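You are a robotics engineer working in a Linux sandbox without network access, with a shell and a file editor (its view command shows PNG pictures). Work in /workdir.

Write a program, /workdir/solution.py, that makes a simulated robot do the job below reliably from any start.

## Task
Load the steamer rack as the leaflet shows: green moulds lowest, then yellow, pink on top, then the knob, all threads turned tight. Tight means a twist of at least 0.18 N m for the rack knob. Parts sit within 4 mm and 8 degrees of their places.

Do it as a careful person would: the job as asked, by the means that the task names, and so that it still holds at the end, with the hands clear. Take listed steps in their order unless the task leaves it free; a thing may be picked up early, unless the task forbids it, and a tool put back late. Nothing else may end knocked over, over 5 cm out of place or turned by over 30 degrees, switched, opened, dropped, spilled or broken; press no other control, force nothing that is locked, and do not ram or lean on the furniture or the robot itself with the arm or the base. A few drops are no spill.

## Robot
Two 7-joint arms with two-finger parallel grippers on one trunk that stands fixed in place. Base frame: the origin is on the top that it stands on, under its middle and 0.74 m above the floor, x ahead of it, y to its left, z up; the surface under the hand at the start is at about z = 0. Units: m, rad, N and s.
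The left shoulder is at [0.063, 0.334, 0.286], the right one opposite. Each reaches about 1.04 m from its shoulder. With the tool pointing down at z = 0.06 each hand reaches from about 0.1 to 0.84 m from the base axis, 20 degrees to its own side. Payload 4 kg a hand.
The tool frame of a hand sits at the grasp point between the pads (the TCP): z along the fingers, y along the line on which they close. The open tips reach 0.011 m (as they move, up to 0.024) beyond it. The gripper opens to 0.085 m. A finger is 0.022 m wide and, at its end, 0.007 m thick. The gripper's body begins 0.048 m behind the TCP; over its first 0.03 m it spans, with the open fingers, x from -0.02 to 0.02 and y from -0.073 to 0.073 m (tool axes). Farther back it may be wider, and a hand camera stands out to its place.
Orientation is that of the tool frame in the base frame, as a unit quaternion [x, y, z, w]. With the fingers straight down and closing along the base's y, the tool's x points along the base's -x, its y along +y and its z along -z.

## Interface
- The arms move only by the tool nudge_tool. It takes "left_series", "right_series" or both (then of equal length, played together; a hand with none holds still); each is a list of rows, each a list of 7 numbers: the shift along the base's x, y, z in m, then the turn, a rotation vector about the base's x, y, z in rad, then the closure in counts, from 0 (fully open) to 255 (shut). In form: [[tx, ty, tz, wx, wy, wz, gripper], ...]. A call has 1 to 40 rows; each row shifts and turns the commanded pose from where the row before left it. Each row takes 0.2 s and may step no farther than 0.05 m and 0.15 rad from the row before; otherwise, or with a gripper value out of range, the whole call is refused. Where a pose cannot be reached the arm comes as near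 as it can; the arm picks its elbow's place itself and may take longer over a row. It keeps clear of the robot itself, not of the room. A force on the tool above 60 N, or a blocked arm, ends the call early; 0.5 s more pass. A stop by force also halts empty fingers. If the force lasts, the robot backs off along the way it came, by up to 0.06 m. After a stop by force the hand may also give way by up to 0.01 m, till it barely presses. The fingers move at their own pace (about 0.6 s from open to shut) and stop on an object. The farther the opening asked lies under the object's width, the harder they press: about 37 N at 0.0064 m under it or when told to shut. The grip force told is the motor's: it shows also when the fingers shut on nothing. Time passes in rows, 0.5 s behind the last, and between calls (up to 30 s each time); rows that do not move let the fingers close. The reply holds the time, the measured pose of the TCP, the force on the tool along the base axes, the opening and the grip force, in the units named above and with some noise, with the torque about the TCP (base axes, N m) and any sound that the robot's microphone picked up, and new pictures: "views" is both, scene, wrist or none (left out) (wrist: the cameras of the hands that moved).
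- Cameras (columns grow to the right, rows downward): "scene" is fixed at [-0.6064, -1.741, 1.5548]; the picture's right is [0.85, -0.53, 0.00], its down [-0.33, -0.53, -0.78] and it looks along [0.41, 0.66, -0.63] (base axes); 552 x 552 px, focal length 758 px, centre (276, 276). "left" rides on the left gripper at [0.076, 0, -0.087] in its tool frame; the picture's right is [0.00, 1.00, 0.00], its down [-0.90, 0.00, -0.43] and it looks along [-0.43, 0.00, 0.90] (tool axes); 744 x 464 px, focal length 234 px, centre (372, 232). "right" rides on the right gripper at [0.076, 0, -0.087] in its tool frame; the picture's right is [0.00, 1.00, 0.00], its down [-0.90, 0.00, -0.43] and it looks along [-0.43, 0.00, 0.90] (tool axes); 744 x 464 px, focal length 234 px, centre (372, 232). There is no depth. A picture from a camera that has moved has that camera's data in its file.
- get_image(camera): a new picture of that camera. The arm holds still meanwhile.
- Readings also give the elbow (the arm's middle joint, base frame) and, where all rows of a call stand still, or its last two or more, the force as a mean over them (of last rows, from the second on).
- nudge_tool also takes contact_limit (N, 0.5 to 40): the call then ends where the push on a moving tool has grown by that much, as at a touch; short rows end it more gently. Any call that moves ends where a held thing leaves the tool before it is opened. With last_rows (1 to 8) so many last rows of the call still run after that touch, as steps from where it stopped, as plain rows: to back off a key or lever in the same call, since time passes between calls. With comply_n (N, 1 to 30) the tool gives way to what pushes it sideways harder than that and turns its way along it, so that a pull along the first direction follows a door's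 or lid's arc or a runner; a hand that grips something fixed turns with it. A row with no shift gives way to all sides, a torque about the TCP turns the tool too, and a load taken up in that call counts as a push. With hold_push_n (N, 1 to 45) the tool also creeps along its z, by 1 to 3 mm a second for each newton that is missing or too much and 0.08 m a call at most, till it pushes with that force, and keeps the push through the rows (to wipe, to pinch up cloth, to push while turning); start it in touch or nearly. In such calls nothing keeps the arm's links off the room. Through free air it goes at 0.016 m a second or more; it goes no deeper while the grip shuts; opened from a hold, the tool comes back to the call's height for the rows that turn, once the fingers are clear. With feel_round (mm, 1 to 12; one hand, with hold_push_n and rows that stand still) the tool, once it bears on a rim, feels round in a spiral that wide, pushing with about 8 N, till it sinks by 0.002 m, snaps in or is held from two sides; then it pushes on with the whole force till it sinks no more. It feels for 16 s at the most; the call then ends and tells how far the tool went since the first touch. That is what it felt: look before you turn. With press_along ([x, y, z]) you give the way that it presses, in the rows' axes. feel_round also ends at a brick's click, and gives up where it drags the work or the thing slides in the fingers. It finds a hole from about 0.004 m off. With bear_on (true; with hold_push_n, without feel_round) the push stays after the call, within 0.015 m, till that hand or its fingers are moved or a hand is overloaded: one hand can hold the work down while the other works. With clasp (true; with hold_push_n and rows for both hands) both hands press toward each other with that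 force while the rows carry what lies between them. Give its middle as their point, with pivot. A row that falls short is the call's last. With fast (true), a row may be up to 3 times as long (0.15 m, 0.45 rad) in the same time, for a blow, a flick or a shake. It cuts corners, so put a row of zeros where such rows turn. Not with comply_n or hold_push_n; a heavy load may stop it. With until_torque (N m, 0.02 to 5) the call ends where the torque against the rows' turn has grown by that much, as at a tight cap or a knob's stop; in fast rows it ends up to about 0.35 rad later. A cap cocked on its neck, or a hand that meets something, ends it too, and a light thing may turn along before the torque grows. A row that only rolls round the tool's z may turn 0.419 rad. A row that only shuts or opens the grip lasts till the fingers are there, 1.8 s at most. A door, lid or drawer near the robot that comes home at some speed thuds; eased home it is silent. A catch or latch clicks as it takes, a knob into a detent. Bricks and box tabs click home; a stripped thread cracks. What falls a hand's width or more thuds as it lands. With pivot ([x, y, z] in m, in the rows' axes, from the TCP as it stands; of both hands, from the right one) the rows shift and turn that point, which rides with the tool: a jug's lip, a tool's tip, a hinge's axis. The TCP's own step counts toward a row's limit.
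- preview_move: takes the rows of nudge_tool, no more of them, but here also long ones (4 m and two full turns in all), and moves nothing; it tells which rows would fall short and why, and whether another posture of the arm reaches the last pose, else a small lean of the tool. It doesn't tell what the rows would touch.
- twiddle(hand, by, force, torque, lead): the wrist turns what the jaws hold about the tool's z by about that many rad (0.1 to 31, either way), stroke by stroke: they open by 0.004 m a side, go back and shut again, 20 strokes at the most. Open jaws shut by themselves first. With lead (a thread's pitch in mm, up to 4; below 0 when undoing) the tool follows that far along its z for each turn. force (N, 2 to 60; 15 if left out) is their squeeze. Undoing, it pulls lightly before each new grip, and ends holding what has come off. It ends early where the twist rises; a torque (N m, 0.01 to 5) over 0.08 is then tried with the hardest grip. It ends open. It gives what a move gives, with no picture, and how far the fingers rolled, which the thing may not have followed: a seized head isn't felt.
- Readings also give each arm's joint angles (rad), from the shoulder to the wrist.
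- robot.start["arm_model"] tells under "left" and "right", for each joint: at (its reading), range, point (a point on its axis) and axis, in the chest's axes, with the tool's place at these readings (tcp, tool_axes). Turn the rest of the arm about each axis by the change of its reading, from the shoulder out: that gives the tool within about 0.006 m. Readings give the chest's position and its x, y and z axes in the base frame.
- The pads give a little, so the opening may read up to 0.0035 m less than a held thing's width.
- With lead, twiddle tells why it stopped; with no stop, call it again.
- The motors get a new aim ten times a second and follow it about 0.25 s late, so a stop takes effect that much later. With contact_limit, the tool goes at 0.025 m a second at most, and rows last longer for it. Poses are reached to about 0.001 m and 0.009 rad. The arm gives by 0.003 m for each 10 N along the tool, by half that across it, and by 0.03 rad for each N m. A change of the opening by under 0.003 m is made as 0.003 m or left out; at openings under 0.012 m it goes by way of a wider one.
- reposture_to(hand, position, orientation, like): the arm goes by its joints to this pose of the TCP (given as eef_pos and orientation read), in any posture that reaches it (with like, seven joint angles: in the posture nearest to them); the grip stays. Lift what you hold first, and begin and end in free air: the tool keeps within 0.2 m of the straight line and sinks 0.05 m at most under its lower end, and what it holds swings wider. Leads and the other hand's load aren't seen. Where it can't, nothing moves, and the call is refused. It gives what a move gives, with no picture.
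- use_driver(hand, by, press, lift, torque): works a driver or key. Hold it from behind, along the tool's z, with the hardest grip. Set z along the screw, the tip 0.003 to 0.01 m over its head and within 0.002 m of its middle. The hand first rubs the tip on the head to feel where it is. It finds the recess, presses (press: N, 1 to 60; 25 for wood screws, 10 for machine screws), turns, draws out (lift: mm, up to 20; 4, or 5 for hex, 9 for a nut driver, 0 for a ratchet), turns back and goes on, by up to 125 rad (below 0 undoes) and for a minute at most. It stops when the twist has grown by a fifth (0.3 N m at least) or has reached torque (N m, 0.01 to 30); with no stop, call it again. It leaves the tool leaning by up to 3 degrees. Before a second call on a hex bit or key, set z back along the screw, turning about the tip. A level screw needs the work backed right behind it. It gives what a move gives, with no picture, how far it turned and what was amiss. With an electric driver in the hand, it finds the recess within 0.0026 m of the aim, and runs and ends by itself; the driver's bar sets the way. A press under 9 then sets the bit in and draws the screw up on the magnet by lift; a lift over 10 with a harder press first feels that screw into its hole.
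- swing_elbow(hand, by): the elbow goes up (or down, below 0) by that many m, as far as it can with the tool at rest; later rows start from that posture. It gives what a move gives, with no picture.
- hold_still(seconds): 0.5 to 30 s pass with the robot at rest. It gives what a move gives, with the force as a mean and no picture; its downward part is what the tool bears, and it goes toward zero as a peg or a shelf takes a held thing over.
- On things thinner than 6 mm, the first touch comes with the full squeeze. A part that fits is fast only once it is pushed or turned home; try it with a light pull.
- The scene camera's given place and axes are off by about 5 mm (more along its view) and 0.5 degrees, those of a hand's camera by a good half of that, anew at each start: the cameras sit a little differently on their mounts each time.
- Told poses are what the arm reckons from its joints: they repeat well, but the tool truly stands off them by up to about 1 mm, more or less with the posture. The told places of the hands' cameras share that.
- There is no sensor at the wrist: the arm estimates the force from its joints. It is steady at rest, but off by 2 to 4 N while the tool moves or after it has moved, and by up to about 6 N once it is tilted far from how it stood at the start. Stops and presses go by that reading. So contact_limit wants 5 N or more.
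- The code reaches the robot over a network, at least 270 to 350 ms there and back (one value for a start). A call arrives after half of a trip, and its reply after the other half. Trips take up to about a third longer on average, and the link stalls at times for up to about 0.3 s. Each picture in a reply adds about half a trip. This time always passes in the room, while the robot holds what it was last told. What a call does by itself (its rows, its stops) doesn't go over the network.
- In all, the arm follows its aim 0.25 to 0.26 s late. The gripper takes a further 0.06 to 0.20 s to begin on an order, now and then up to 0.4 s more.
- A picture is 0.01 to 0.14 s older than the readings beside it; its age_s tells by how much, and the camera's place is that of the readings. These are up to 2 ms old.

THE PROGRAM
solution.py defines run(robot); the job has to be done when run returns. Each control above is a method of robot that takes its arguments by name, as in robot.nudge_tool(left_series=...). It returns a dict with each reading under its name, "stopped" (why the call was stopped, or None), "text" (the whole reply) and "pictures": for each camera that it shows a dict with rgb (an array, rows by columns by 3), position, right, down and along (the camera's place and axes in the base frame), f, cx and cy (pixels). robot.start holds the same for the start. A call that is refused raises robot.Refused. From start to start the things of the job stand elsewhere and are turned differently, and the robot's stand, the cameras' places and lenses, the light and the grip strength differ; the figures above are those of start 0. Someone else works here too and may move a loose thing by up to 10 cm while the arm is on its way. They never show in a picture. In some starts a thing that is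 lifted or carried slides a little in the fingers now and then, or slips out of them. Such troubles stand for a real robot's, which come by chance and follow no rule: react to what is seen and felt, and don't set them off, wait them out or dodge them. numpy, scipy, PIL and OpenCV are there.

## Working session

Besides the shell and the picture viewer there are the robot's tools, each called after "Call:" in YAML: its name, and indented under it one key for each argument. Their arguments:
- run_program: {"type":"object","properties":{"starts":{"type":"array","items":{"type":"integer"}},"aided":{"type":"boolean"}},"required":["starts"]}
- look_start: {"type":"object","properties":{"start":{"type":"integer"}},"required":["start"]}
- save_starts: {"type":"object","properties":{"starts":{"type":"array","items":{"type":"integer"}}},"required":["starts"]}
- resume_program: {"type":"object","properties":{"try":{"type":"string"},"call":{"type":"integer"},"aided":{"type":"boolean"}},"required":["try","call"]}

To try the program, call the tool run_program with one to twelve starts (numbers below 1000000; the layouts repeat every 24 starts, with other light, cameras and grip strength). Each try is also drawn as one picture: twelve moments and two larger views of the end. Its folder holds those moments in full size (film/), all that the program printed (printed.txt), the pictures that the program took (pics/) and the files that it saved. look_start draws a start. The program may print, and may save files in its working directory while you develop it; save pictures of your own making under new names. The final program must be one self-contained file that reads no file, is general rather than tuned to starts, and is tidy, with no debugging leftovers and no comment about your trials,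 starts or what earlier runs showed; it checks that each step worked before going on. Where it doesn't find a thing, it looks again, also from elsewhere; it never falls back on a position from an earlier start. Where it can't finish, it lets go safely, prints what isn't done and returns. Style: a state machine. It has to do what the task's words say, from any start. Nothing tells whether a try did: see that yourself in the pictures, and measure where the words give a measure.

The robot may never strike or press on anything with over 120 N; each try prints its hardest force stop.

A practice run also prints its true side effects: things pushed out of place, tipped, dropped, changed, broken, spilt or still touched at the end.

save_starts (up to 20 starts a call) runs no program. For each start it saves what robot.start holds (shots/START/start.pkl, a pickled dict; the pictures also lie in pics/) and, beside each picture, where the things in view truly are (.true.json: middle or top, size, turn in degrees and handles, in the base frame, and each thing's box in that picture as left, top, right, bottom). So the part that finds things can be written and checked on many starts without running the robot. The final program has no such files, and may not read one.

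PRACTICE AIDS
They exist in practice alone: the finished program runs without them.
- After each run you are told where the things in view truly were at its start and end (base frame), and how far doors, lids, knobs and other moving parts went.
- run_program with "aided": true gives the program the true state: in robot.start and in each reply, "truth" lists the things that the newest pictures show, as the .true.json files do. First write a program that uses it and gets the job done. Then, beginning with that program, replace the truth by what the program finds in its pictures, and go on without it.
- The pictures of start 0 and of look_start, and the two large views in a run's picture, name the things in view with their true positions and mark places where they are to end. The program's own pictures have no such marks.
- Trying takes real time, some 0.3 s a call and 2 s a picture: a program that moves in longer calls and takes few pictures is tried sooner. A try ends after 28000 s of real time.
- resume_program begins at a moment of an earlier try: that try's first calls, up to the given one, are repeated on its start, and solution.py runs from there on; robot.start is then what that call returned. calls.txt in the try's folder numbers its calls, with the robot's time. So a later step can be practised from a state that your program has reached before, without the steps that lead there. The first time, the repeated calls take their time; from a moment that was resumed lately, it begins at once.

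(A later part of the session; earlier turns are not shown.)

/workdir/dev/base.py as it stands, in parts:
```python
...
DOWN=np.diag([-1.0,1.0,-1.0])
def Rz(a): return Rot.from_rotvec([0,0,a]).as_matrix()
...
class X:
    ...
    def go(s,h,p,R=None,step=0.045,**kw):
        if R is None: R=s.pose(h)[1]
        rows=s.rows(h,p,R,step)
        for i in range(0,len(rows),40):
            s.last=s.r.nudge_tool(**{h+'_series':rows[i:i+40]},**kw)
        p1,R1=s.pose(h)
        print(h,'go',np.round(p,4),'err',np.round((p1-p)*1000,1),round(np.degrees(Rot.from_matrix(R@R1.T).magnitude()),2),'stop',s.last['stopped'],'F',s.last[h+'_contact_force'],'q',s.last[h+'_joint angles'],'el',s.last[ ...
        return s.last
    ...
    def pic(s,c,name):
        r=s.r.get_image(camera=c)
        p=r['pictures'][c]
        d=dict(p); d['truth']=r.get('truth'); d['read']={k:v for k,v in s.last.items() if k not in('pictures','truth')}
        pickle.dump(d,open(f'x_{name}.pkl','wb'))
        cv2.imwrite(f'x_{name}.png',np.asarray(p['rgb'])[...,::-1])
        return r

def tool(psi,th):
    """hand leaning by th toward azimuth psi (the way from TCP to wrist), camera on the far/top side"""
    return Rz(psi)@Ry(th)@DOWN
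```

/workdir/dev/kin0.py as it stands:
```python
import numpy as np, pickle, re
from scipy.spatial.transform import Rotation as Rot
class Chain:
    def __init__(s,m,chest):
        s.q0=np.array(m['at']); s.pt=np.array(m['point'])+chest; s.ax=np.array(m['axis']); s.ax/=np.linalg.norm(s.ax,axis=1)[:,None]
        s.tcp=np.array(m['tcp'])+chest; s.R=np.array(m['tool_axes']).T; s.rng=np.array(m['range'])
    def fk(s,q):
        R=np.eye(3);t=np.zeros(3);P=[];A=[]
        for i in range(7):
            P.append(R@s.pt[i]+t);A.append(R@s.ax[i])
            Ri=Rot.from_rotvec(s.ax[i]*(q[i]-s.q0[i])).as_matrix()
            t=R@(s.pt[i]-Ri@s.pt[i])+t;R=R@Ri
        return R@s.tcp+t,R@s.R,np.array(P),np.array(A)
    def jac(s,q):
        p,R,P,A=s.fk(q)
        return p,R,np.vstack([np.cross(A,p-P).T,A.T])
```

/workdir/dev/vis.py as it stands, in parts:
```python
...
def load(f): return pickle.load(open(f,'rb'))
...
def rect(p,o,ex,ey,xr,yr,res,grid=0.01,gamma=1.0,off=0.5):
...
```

```bash
cd /workdir; python3 - <<'E'
import sys; sys.path.insert(0,'dev')
from vis import *
off={1:(-.05,-.2),9:(.05,-.2),16:(.05,-.2),19:(.05,0)}
for s,u,v in [(1,632,224),(9,565,333),(16,616,277),(19,647,306),(1,640,229),(16,623,282),(19,655,306)]:
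    p=load(f'shots/{s}/start.pkl')['pictures']['left']
    d=p['along']+p['right']*(u-p['cx'])/p['f']+p['down']*(v-p['cy'])/p['f']
    X=p['position']-d*p['position'][2]/d[2]
    print(s,X.round(3),(X[:2]-off[s]).round(3))
E
cat > dev/e4.py <<'E'
def rep(x,h,q):
    st=x.r.start
    c=Chain(st['arm_model'][h],np.array(st['chest position']))
    p,R,_,_=c.fk(np.array(q))
    t0=x.last['t']; q0=np.array(x.last[h+'_joint angles'])
    try:
        x.last=x.r.reposture_to(hand=h,position=list(map(float,p)),orientation=list(map(float,Rot.from_matrix(R).as_quat())),like=list(map(float,q)))
        print('rep',np.round(q,3),'dqmax',np.abs(q-q0).max().round(2),'got-q',np.round(np.array(x.last[h+'_joint angles'])-q,3),'perr',np.round((np.array(x.last[h+'_eef_pos'])-p)*1000,1),'dt',round(x.last['t']-t0,2),x.last['stopped'])
        print('   ',[l for l in x.last['text'].split('\n') if not l.startswith(('left_','right_','chest','t:'))])
    except x.r.Refused as e: print('refused',e)
def run(robot):
    x=X(robot)
    x.go('right',[0.36,-0.45,0.25],DOWN)
    q=np.array(x.last['right_joint angles'])
    rep(x,'right',q+[-0.2,0.1,0.1,0,0,0,0])
    rep(x,'right',q+[-0.3,0.1,0.1,0,0,0,-2.5])
    rep(x,'right',q+[-1.2,0.1,0.1,0,0,0,-1.5])
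    rep(x,'right',q)
    for by in (-0.05,0.05):
        x.last=robot.swing_elbow(hand='right',by=by); print(x.last['right_elbow'],x.last['right_joint angles'],x.last['t'],x.last['right_eef_pos'])
    c=np.array([0.355,0.285,0])
    k=0
    for yaw,dx,dy,z in [(0,0.07,0,0.20),(0,0.07,0,0.12),(0.8,0.05,0.05,0.15),(1.6,0.0,0.05,0.15),(2.4,-0.04,0.03,0.15),(3.1,-0.05,0.0,0.15),(1.6,0.05,0.0,0.25)]:
        x.go('left',c+[dx,dy,z],Rz(yaw)@DOWN); x.pic('left',f'cal{k}'); k+=1
    x.go('left',[0.38,0.25,0.2],Rz(0.3)@DOWN)
    for psi,P in [(0.0,[0.33,0.28,0.14]),(-0.6,[0.35,0.28,0.14]),(-0.6,[0.308,0.367,0.07]),(-1.2,[0.449,0.285,0.07]),(-0.6,[0.308,0.203,0.07])]:
        x.go('left',P,tool(psi,0.66)); x.pic('left',f'cal{k}'); k+=1
    x.pic('scene','sc')
E
cat dev/base.py dev/kin0.py dev/e4.py > solution.py
```

```text
1 [0.635 0.42  0.   ] [0.685 0.62 ]
9 [0.704 0.41  0.   ] [0.654 0.61 ]
16 [0.744 0.408 0.   ] [0.694 0.608]
19 [0.74  0.609 0.   ] [0.69  0.609]
1 [ 0.646  0.44  -0.   ] [0.696 0.64 ]
16 [0.756 0.427 0.   ] [0.706 0.627]
19 [0.74  0.623 0.   ] [0.69  0.623]
```

Call:
run_program:
  starts: [7]
  aided: true

```text
start 7: the program ran to its end; ended at 59 s after 33 calls; force stops 0; side effects: none; picture: runs/007_start7/film.png
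truly, at the start (base frame, m): steamer rack foot middle [0.404, 0.001, 0.081], turned -52.0 degrees; steamer plate middle [0.308, 0.367, 0.014], turned -90.0 degrees; green cake mould middle [0.358, -0.24, 0.021], turned -90.0 degrees; green cake mould middle [0.28, -0.162, 0.021], turned -90.0 degrees; green cake mould middle [0.452, -0.311, 0.021], turned 166.0 degrees; rack spacer middle [0.358, 0.537, 0.013], turned -117.0 degrees; steamer plate middle [0.308, 0.203, 0.014], turned -90.0 degrees; yellow cake mould middle [0.28, -0.318, 0.021], turned -90.0 degrees; yellow cake mould middle [0.358, -0.162, 0.021], turned -90.0 degrees; yellow cake mould middle [0.436, -0.24, 0.021], turned -90.0 degrees; rack spacer middle [0.504, 0.497, 0.013], turned -67.0 degrees; steamer plate middle [0.449, 0.285, 0.014], turned -90.0 degrees; pink cake mould middle [0.272, -0.235, 0.021], turned -7.0 degrees; pink cake mould middle [0.358, -0.318, 0.021], turned -90.0 degrees; pink cake mould middle [0.459, -0.154, 0.021], turned -38.0 degrees; rack knob middle [0.463, 0.165, 0.024], turned -90.0 degrees
truly, at the end (base frame, m): steamer rack foot middle [0.404, 0.001, 0.081], turned -52.0 degrees; steamer plate middle [0.308, 0.367, 0.014], turned -90.0 degrees; green cake mould middle [0.358, -0.24, 0.021], turned -90.0 degrees; green cake mould middle [0.28, -0.162, 0.021], turned -90.0 degrees; green cake mould middle [0.452, -0.311, 0.021], turned 166.0 degrees; rack spacer middle [0.358, 0.537, 0.013], turned -117.0 degrees; steamer plate middle [0.308, 0.203, 0.014], turned -90.0 degrees; yellow cake mould middle [0.28, -0.318, 0.021], turned -90.0 degrees; yellow cake mould middle [0.358, -0.162, 0.021], turned -90.0 degrees; yellow cake mould middle [0.436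, -0.24, 0.021], turned -90.0 degrees; steamer plate middle [0.449, 0.285, 0.014], turned -90.0 degrees; pink cake mould middle [0.272, -0.235, 0.021], turned -7.0 degrees; pink cake mould middle [0.358, -0.318, 0.021], turned -90.0 degrees; pink cake mould middle [0.459, -0.154, 0.021], turned -38.0 degrees; rack knob middle [0.463, 0.165, 0.024], turned -90.0 degrees; rack tray middle [0.378, 0.285, 0.007], turned -90.0 degrees
t-q [ 0.007  0.016 -0.01  -0.002  0.01   0.015 -0.014] perr [-0.2 -0.   0.2] dt 5.2 None
    []
[0.117, -0.6489, 0.5549] [-1.351, 0.89, -1.864, 1.918, 0.838, 1.569, 2.473] 23.4 [0.3603, -0.4495, 0.2498]
[0.0901, -0.603, 0.6048] [-1.414, 0.724, -1.723, 1.916, 0.724, 1.414, 2.644] 24.9 [0.3602, -0.4495, 0.2499]
left go [0.425 0.285 0.2  ] err [-0.4  0.1  0. ] 0.11 stop None F [0.2, 0.9, 1.1] q [-0.361, 0.332, -0.616, 1.906, 0.23, 0.974, 2.78] el [0.1831, 0.3829, 0.685] t 26.6
left go [0.425 0.285 0.12 ] err [ 0.4 -0.1  0.2] 0.16 stop None F [-0.8, 0.3, 0.1] q [-0.283, 0.476, -0.543, 2.025, 0.361, 0.737, 2.656] el [0.2411, 0.3889, 0.6609] t 28.4
left go [0.405 0.335 0.15 ] err [-0.5 -0.4  0.1] 0.23 stop None F [-0.7, 0.9, 0.4] q [-0.316, 0.333, -0.379, 2.065, 0.176, 0.77, 2.173] el [0.1871, 0.3781, 0.6841] t 30.9
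left go [0.355 0.335 0.15 ] err [ 0.5 -0.1  0.1] 0.37 stop None F [0.1, 0.3, -0.1] q [-0.213, 0.223, -0.218, 2.21, 0.065, 0.712, 1.494] el [0.1489, 0.355, 0.696] t 33.5
left go [0.315 0.315 0.15 ] err [0.2 0.4 0.1] 0.39 stop None F [0.4, 0.0, 0.3] q [-0.051, 0.138, -0.108, 2.318, 0.016, 0.686, 0.668] el [0.117, 0.3379, 0.7029] t 36.0
left go [0.305 0.285 0.15 ] err [ 0.2  0.4 -0.1] 0.37 stop None F [-0.6, 1.0, 1.6] q [0.124, 0.127, -0.058, 2.332, 0.014, 0.689, -0.15] el [0.1128, 0.3291, 0.703] t 38.3
left go [0.405 0.285 0.25 ] err [0.3 0.  0.9] 0.56 stop None F [-1.2, 0.9, 0.0] q [-0.051, 0.169, -0.208, 1.868, 0.042, 1.108, 1.377] el [0.1301, 0.3392, 0.7011] t 41.9
left go [0.38 0.25 0.2 ] err [-0.2  0.  -1.3] 0.48 stop None F [-0.8, 1.5, 0.9] q [-0.124, 0.225, -0.433, 2.014, 0.115, 0.934, 2.47] el [0.15, 0.3472, 0.6969] t 45.3
left go [0.33 0.28 0.14] err [ 0.7 -0.3  0.2] 0.38 stop None F [-1.0, 1.4, 0.3] q [-0.157, 0.696, -0.401, 1.758, 0.105, 1.382, 2.84] el [0.3241, 0.378, 0.6102] t 47.3
left go [0.35 0.28 0.14] err [ 0.1 -0.2  0. ] 0.19 stop None F [-1.4, -0.3, 1.1] q [-0.127, 0.817, -0.761, 1.714, 0.499, 1.532, 2.885] el [0.36, 0.375, 0.5771] t 49.6
left go [0.308 0.367 0.07 ] err [0.7 0.5 0.6] 0.24 stop None F [0.1, 0.7, 1.5] q [-0.326, 0.894, -0.752, 1.965, 0.7, 1.316, 2.845] el [0.366, 0.4411, 0.553] t 52.4
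left go [0.449 0.285 0.07 ] err [-0.6  0.1  0.1] 0.49 stop None F [0.1, 0.5, 0.8] q [-0.105, 1.176, -1.065, 1.602, 1.082, 1.758, 3.058] el [0.443, 0.3791, 0.453] t 55.5
left go [0.308 0.203 0.07 ] err [-0.1 -0.3  0.5] 0.56 stop None F [-2.1, -0.3, 1.2] q [-0.082, 1.141, -1.089, 1.766, 0.705, 1.522, 2.414] el [0.4381, 0.37, 0.466] t 57.9
```

```bash
cd /workdir; head -9 runs/007_start7/printed.txt | cut -c1-250; rm -f pics/z.png; python3 - <<'E'
import sys; sys.path.insert(0,'dev')
from vis import *
p=load('runs/007_start7/x_cal10.pkl')
a=rect(p,[0.449,0.285,0.007],[0,1,0],[1,0,0],(-0.09,0.09),(-0.09,0.09),0.00022)
cv2.imwrite('pics/z.png',np.hstack([a,cv2.resize(np.ascontiguousarray(p['rgb'][100:464,200:544,::-1]),(773,a.shape[0]),interpolation=cv2.INTER_CUBIC)]))
E
```

```text
right go [ 0.36 -0.45  0.25] err [ 0.6  0.7 -0.4] 0.16 stop None F [-0.7, -0.3, 0.1] q [-1.419, 0.712, -1.714, 1.918, 0.716, 1.4, 2.655] el [0.0878, -0.5989, 0.6078] t 2.5
rep [-1.619  0.812 -1.614  1.918  0.716  1.4    2.655] dqmax 0.2 got-q [ 0.001  0.012 -0.011 -0.002  0.01   0.01  -0.007] perr [ 0.3 -0.6  0. ] dt 2.3 None
    []
rep [-1.719  0.812 -1.614  1.918  0.716  1.4    0.155] dqmax 2.49 got-q [-0.007 -0.035  0.034  0.    -0.03  -0.033  0.044] perr [ 0.6 -0.1  0.2] dt 8.0 None
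    []
rep [-2.619  0.812 -1.614  1.918  0.716  1.4    1.155] dqmax 0.96 got-q [-0.002 -0.016  0.015  0.    -0.011 -0.014  0.018] perr [-0.2  0.  -0.3] dt 3.9 None
    []
rep [-1.419  0.712 -1.714  1.918  0.716  1.4    2.655] dqmax 1.48 got-q [ 0.007  0.016 -0.01  -0.002  0.01   0.015 -0.014] perr [-0.2 -0.   0.2] dt 5.2 None
    []
```

View /workdir/pics/z.png

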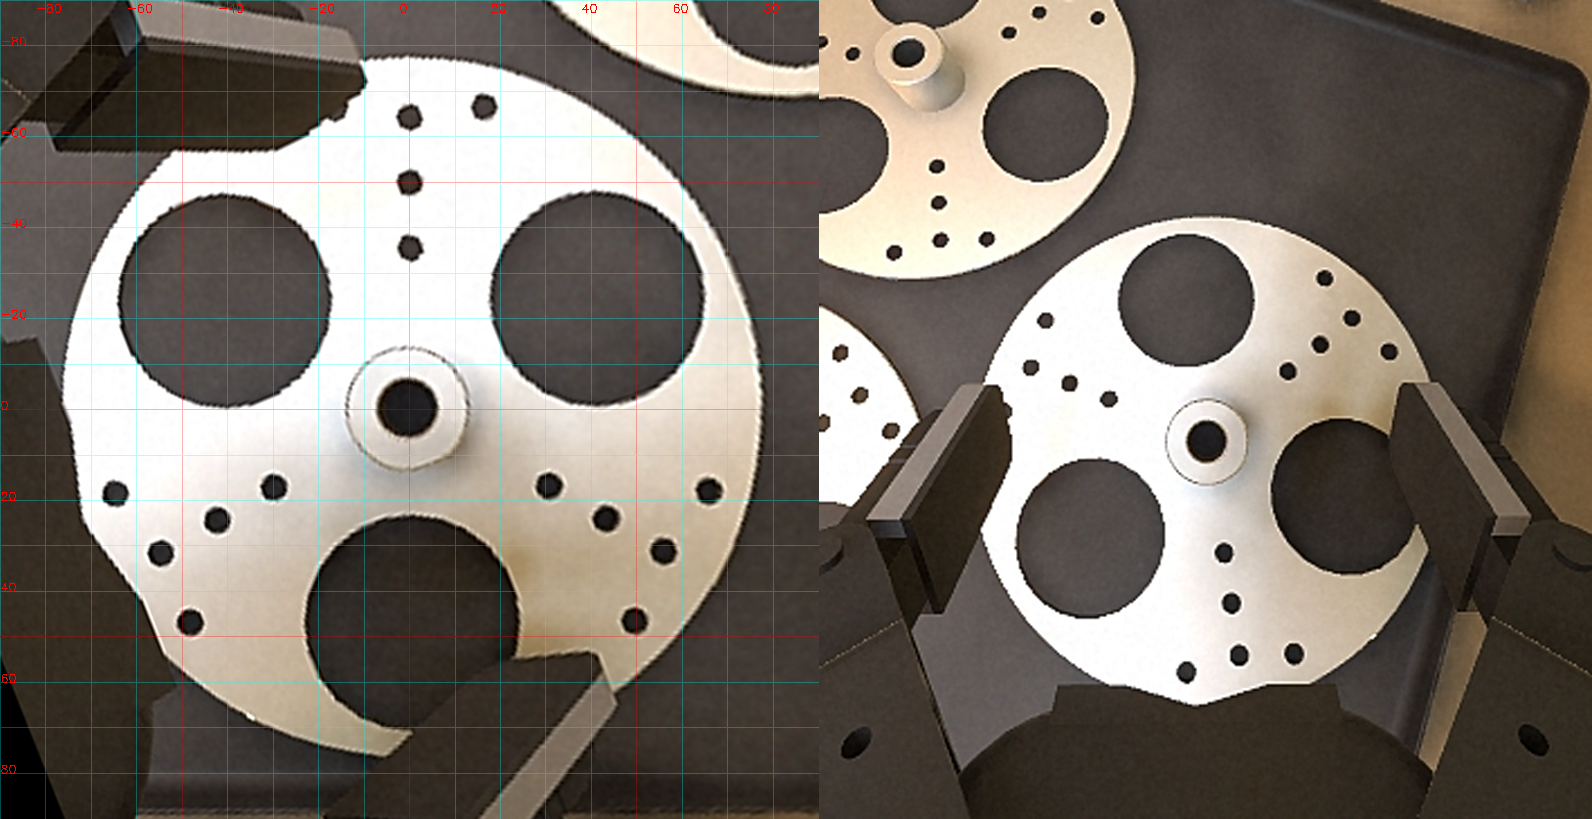

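```bash
cd /workdir; cat > dev/ba1.py <<'E'
import sys; sys.path.insert(0,'dev')
from vis import *
from scipy.optimize import least_squares
np.set_printoptions(precision=3,suppress=True,linewidth=200)
def tip(w): return 0.011+np.sqrt(0.057**2-(w/2-0.005)**2)-0.0431
V=[load(f'runs/007_start7/x_cal{k}.pkl') for k in range(12)]
mx=np.max([cv2.GaussianBlur(v['rgb'].astype(np.float32).mean(2),(0,0),1) for v in V],0)
cv2.imwrite('pics/mx.png',mx)
free=cv2.erode((mx>100).astype(np.uint8),np.ones((13,13),np.uint8))
free[:255]=1
for v in V:
    v['A']=np.array([v['right'],v['down'],v['along']]).T
    u,_,w=np.linalg.svd(v['A']);v['A']=u@w
    v['g']=cv2.GaussianBlur(v['rgb'].astype(np.float32).mean(2),(0,0),0.7)
def pr(v,P,d):
    A=v['A']@Rot.from_rotvec(d[3:6]).as_matrix(); c=v['position']+v['A']@d[:3]
    q=(P-c)@A; n=q[:,:2]/q[:,2:]
    n=n*(1+d[7]*(n**2).sum(1,keepdims=True))
    return n*v['f']*(1+d[6])+[v['cx']-.5,v['cy']-.5]
# geometry: R, rh, ah, rs, s1,s2,s3, s4r, s4a, zt, bore, zb, bias
G0=np.array([.0755,.023,.047,.003,.0345,.049,.0635,.067,.25,.006,.0057,.024])
def model(G):
    C=[(0,0,G[9],G[0],48,-1),(0,0,G[11],G[10],10,1)]
    for k in range(3):
        a=k*2*np.pi/3
        C.append((G[2]*np.cos(a),G[2]*np.sin(a),G[9],G[1],24,1))
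        for r,b in [(G[4],0),(G[5],0),(G[6],0),(G[7],G[8]),(G[7],-G[8])]:
            C.append((r*np.cos(a+np.pi/3+b),r*np.sin(a+np.pi/3+b),G[9],G[3],6,1))
    P=[];N=[];I=[]
    for i,(x,y,z,r,n,s) in enumerate(C):
        t=np.arange(n)*2*np.pi/n;e=np.c_[np.cos(t),np.sin(t),0*t]
        P.append(e*r+[x,y,z]);N.append(e*s);I+=[0 if i==0 else 1 if i==1 else 2 if n==24 else 3]*n
    return np.vstack(P),np.vstack(N),np.array(I)
def world(G,pl):
    P,N,I=model(G);Ps=[];Ns=[]
    for x,y,a in pl:
        R=Rot.from_rotvec([0,0,a]).as_matrix();Ps.append(P@R.T+[x,y,0]);Ns.append(N@R.T)
    return np.vstack(Ps),np.vstack(Ns),np.tile(I,len(pl))
def meas(v,P,N,d,w):
    uv=pr(v,P,d);T=np.cross([0,0,1],N);t=pr(v,P+T*1e-4,d)-uv;n0=pr(v,P+N*1e-4,d)-uv
    n=np.c_[t[:,1],-t[:,0]];n/=np.linalg.norm(n,axis=1)[:,None];n*=np.sign((n*n0).sum(1))[:,None]
    s=np.arange(-w,w+.01,.5);S=(uv[:,None]+s[None,:,None]*n[:,None]).astype(np.float32)
    pf=cv2.remap(v['g'],S[...,0],S[...,1],cv2.INTER_LINEAR);fr=cv2.remap(free,S[...,0],S[...,1],cv2.INTER_NEAREST).min(1)
    g=pf[:,2:]-pf[:,:-2];k=g[:,1:-1].argmax(1)+1;i=np.arange(len(k))
    a,b,c=g[i,k-1],g[i,k],g[i,k+1];o=s[k+1]+.5*.5*(a-c)/np.minimum(a-2*b+c,-1e-6)
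    ok=(fr>0)&(b>12)&(b>=a)&(b>=c)&(((P-v['position'])@v['A'][:,2])>.03)
    vd=P-v['position'];ok&=np.linalg.norm(vd[:,:2],axis=1)<-vd[:,2]*.9
    return np.where(ok)[0],(uv+o[:,None]*n)[ok],n[ok]
pl=np.array([[.308,.367,0],[.308,.203,0],[.449,.285,0]]);d=np.zeros(8);G=G0.copy()
def solve(mode,ws):
    global pl,d,G,M,per
    for w in ws:
        P,N,I=world(G,pl);M=[meas(v,P,N,d,w) for v in V]
        if w>3: M=[tuple(a[I[m[0]]%2==0] for a in m) for m in M]
        def un(x):
            dd=np.zeros(8);dd[:6]=x[9:15]
            if mode>=2: dd[6:]=x[15:17]
            return x[:9].reshape(3,3),dd,(x[17:29] if mode>=1 else G),(x[29:].reshape(-1,3) if mode>=3 else np.zeros((len(V),3)))
        def res(x):
            p,dd,g,per=un(x);P,_,_=world(g,p)
            return np.concatenate([((pr(v,P[m[0]]+o,dd)-m[1])*m[2]).sum(1) for v,m,o in zip(V,M,per)]+[(x[17:29]-G0)*10,x[15:17]*.01,x[29:]*3000])
        x=np.r_[pl.ravel(),d,G,np.zeros(3*len(V) if mode>=3 else 0)]
        r=least_squares(res,x,loss='soft_l1',f_scale=.3,x_scale=1e-3,max_nfev=25);pl,d,G,per=un(r.x)
        print(mode,w,'n',len(r.fun),'rms',np.sqrt(np.median(r.fun**2)).round(3),'d',d[:3]*1000,np.degrees(d[3:6]),d[6:]*100)
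    print(pl*[1000,1000,57.3],G*1000)
solve(0,[8,5,3]);solve(1,[3,2]);solve(2,[2]);solve(3,[2]);print(per.T*1000)
E
python3 dev/ba1.py
```

```text
0 8 n 3107 rms 0.371 d [1.159 0.644 4.253] [-0.095 -0.035  0.283] [0. 0.]
0 5 n 3151 rms 0.38 d [1.207 0.243 4.286] [-0.178 -0.039  0.289] [0. 0.]
0 3 n 5705 rms 0.436 d [1.259 0.301 4.32 ] [-0.168 -0.046  0.282] [0. 0.]
[[307.724 369.      0.052]
 [307.77  203.795   0.011]
 [449.829 286.38   -0.008]] [ 75.5  23.   47.    3.   34.5  49.   63.5  67.  250.    6.    5.7  24. ]
1 3 n 5705 rms 0.152 d [ 1.185 -0.111  5.173] [-0.233 -0.021  0.28 ] [0. 0.]
1 2 n 5743 rms 0.135 d [ 1.175 -0.122  5.177] [-0.235 -0.02   0.282] [0. 0.]
[[307.958 368.512   0.025]
 [308.05  204.414   0.014]
 [449.14  286.456   0.007]] [ 74.805  22.975  46.046   2.686  34.026  48.048  62.063  66.064 244.33    6.772   5.715  23.325]
2 2 n 5742 rms 0.129 d [ 1.195 -0.161  5.456] [-0.245 -0.025  0.282] [-0.11  -0.065]
[[307.948 368.53    0.025]
 [308.036 204.403   0.014]
 [449.152 286.458   0.007]] [ 74.819  22.98   46.054   2.687  34.029  48.058  62.076  66.076 244.358   6.744   5.718  23.273]
3 2 n 5777 rms 0.118 d [ 1.218 -0.012  5.101] [-0.204 -0.04   0.347] [ 0.056 -0.037]
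[[308.037 368.468  -0.038]
 [307.926 204.466  -0.045]
 [449.023 286.338  -0.06 ]] [ 74.764  22.966  46.013   2.687  34.002  48.025  62.034  66.027 244.345   6.906   5.712  23.452]
[[-0.108 -0.    -0.021  0.296  0.114 -0.079  0.121 -0.183  0.044 -0.075 -0.009  0.026]
 [ 0.25   0.214  0.091  0.042 -0.222 -0.094  0.07  -0.067 -0.038  0.008 -0.022 -0.142]
 [-0.026  0.116  0.067  0.106 -0.058 -0.022 -0.198  0.031 -0.023  0.002  0.08  -0.201]][ WARN:0@0.610] global loadsave.cpp:1063 imwrite_ Unsupported depth image for selected encoder is fallbacked to CV_8U.
```

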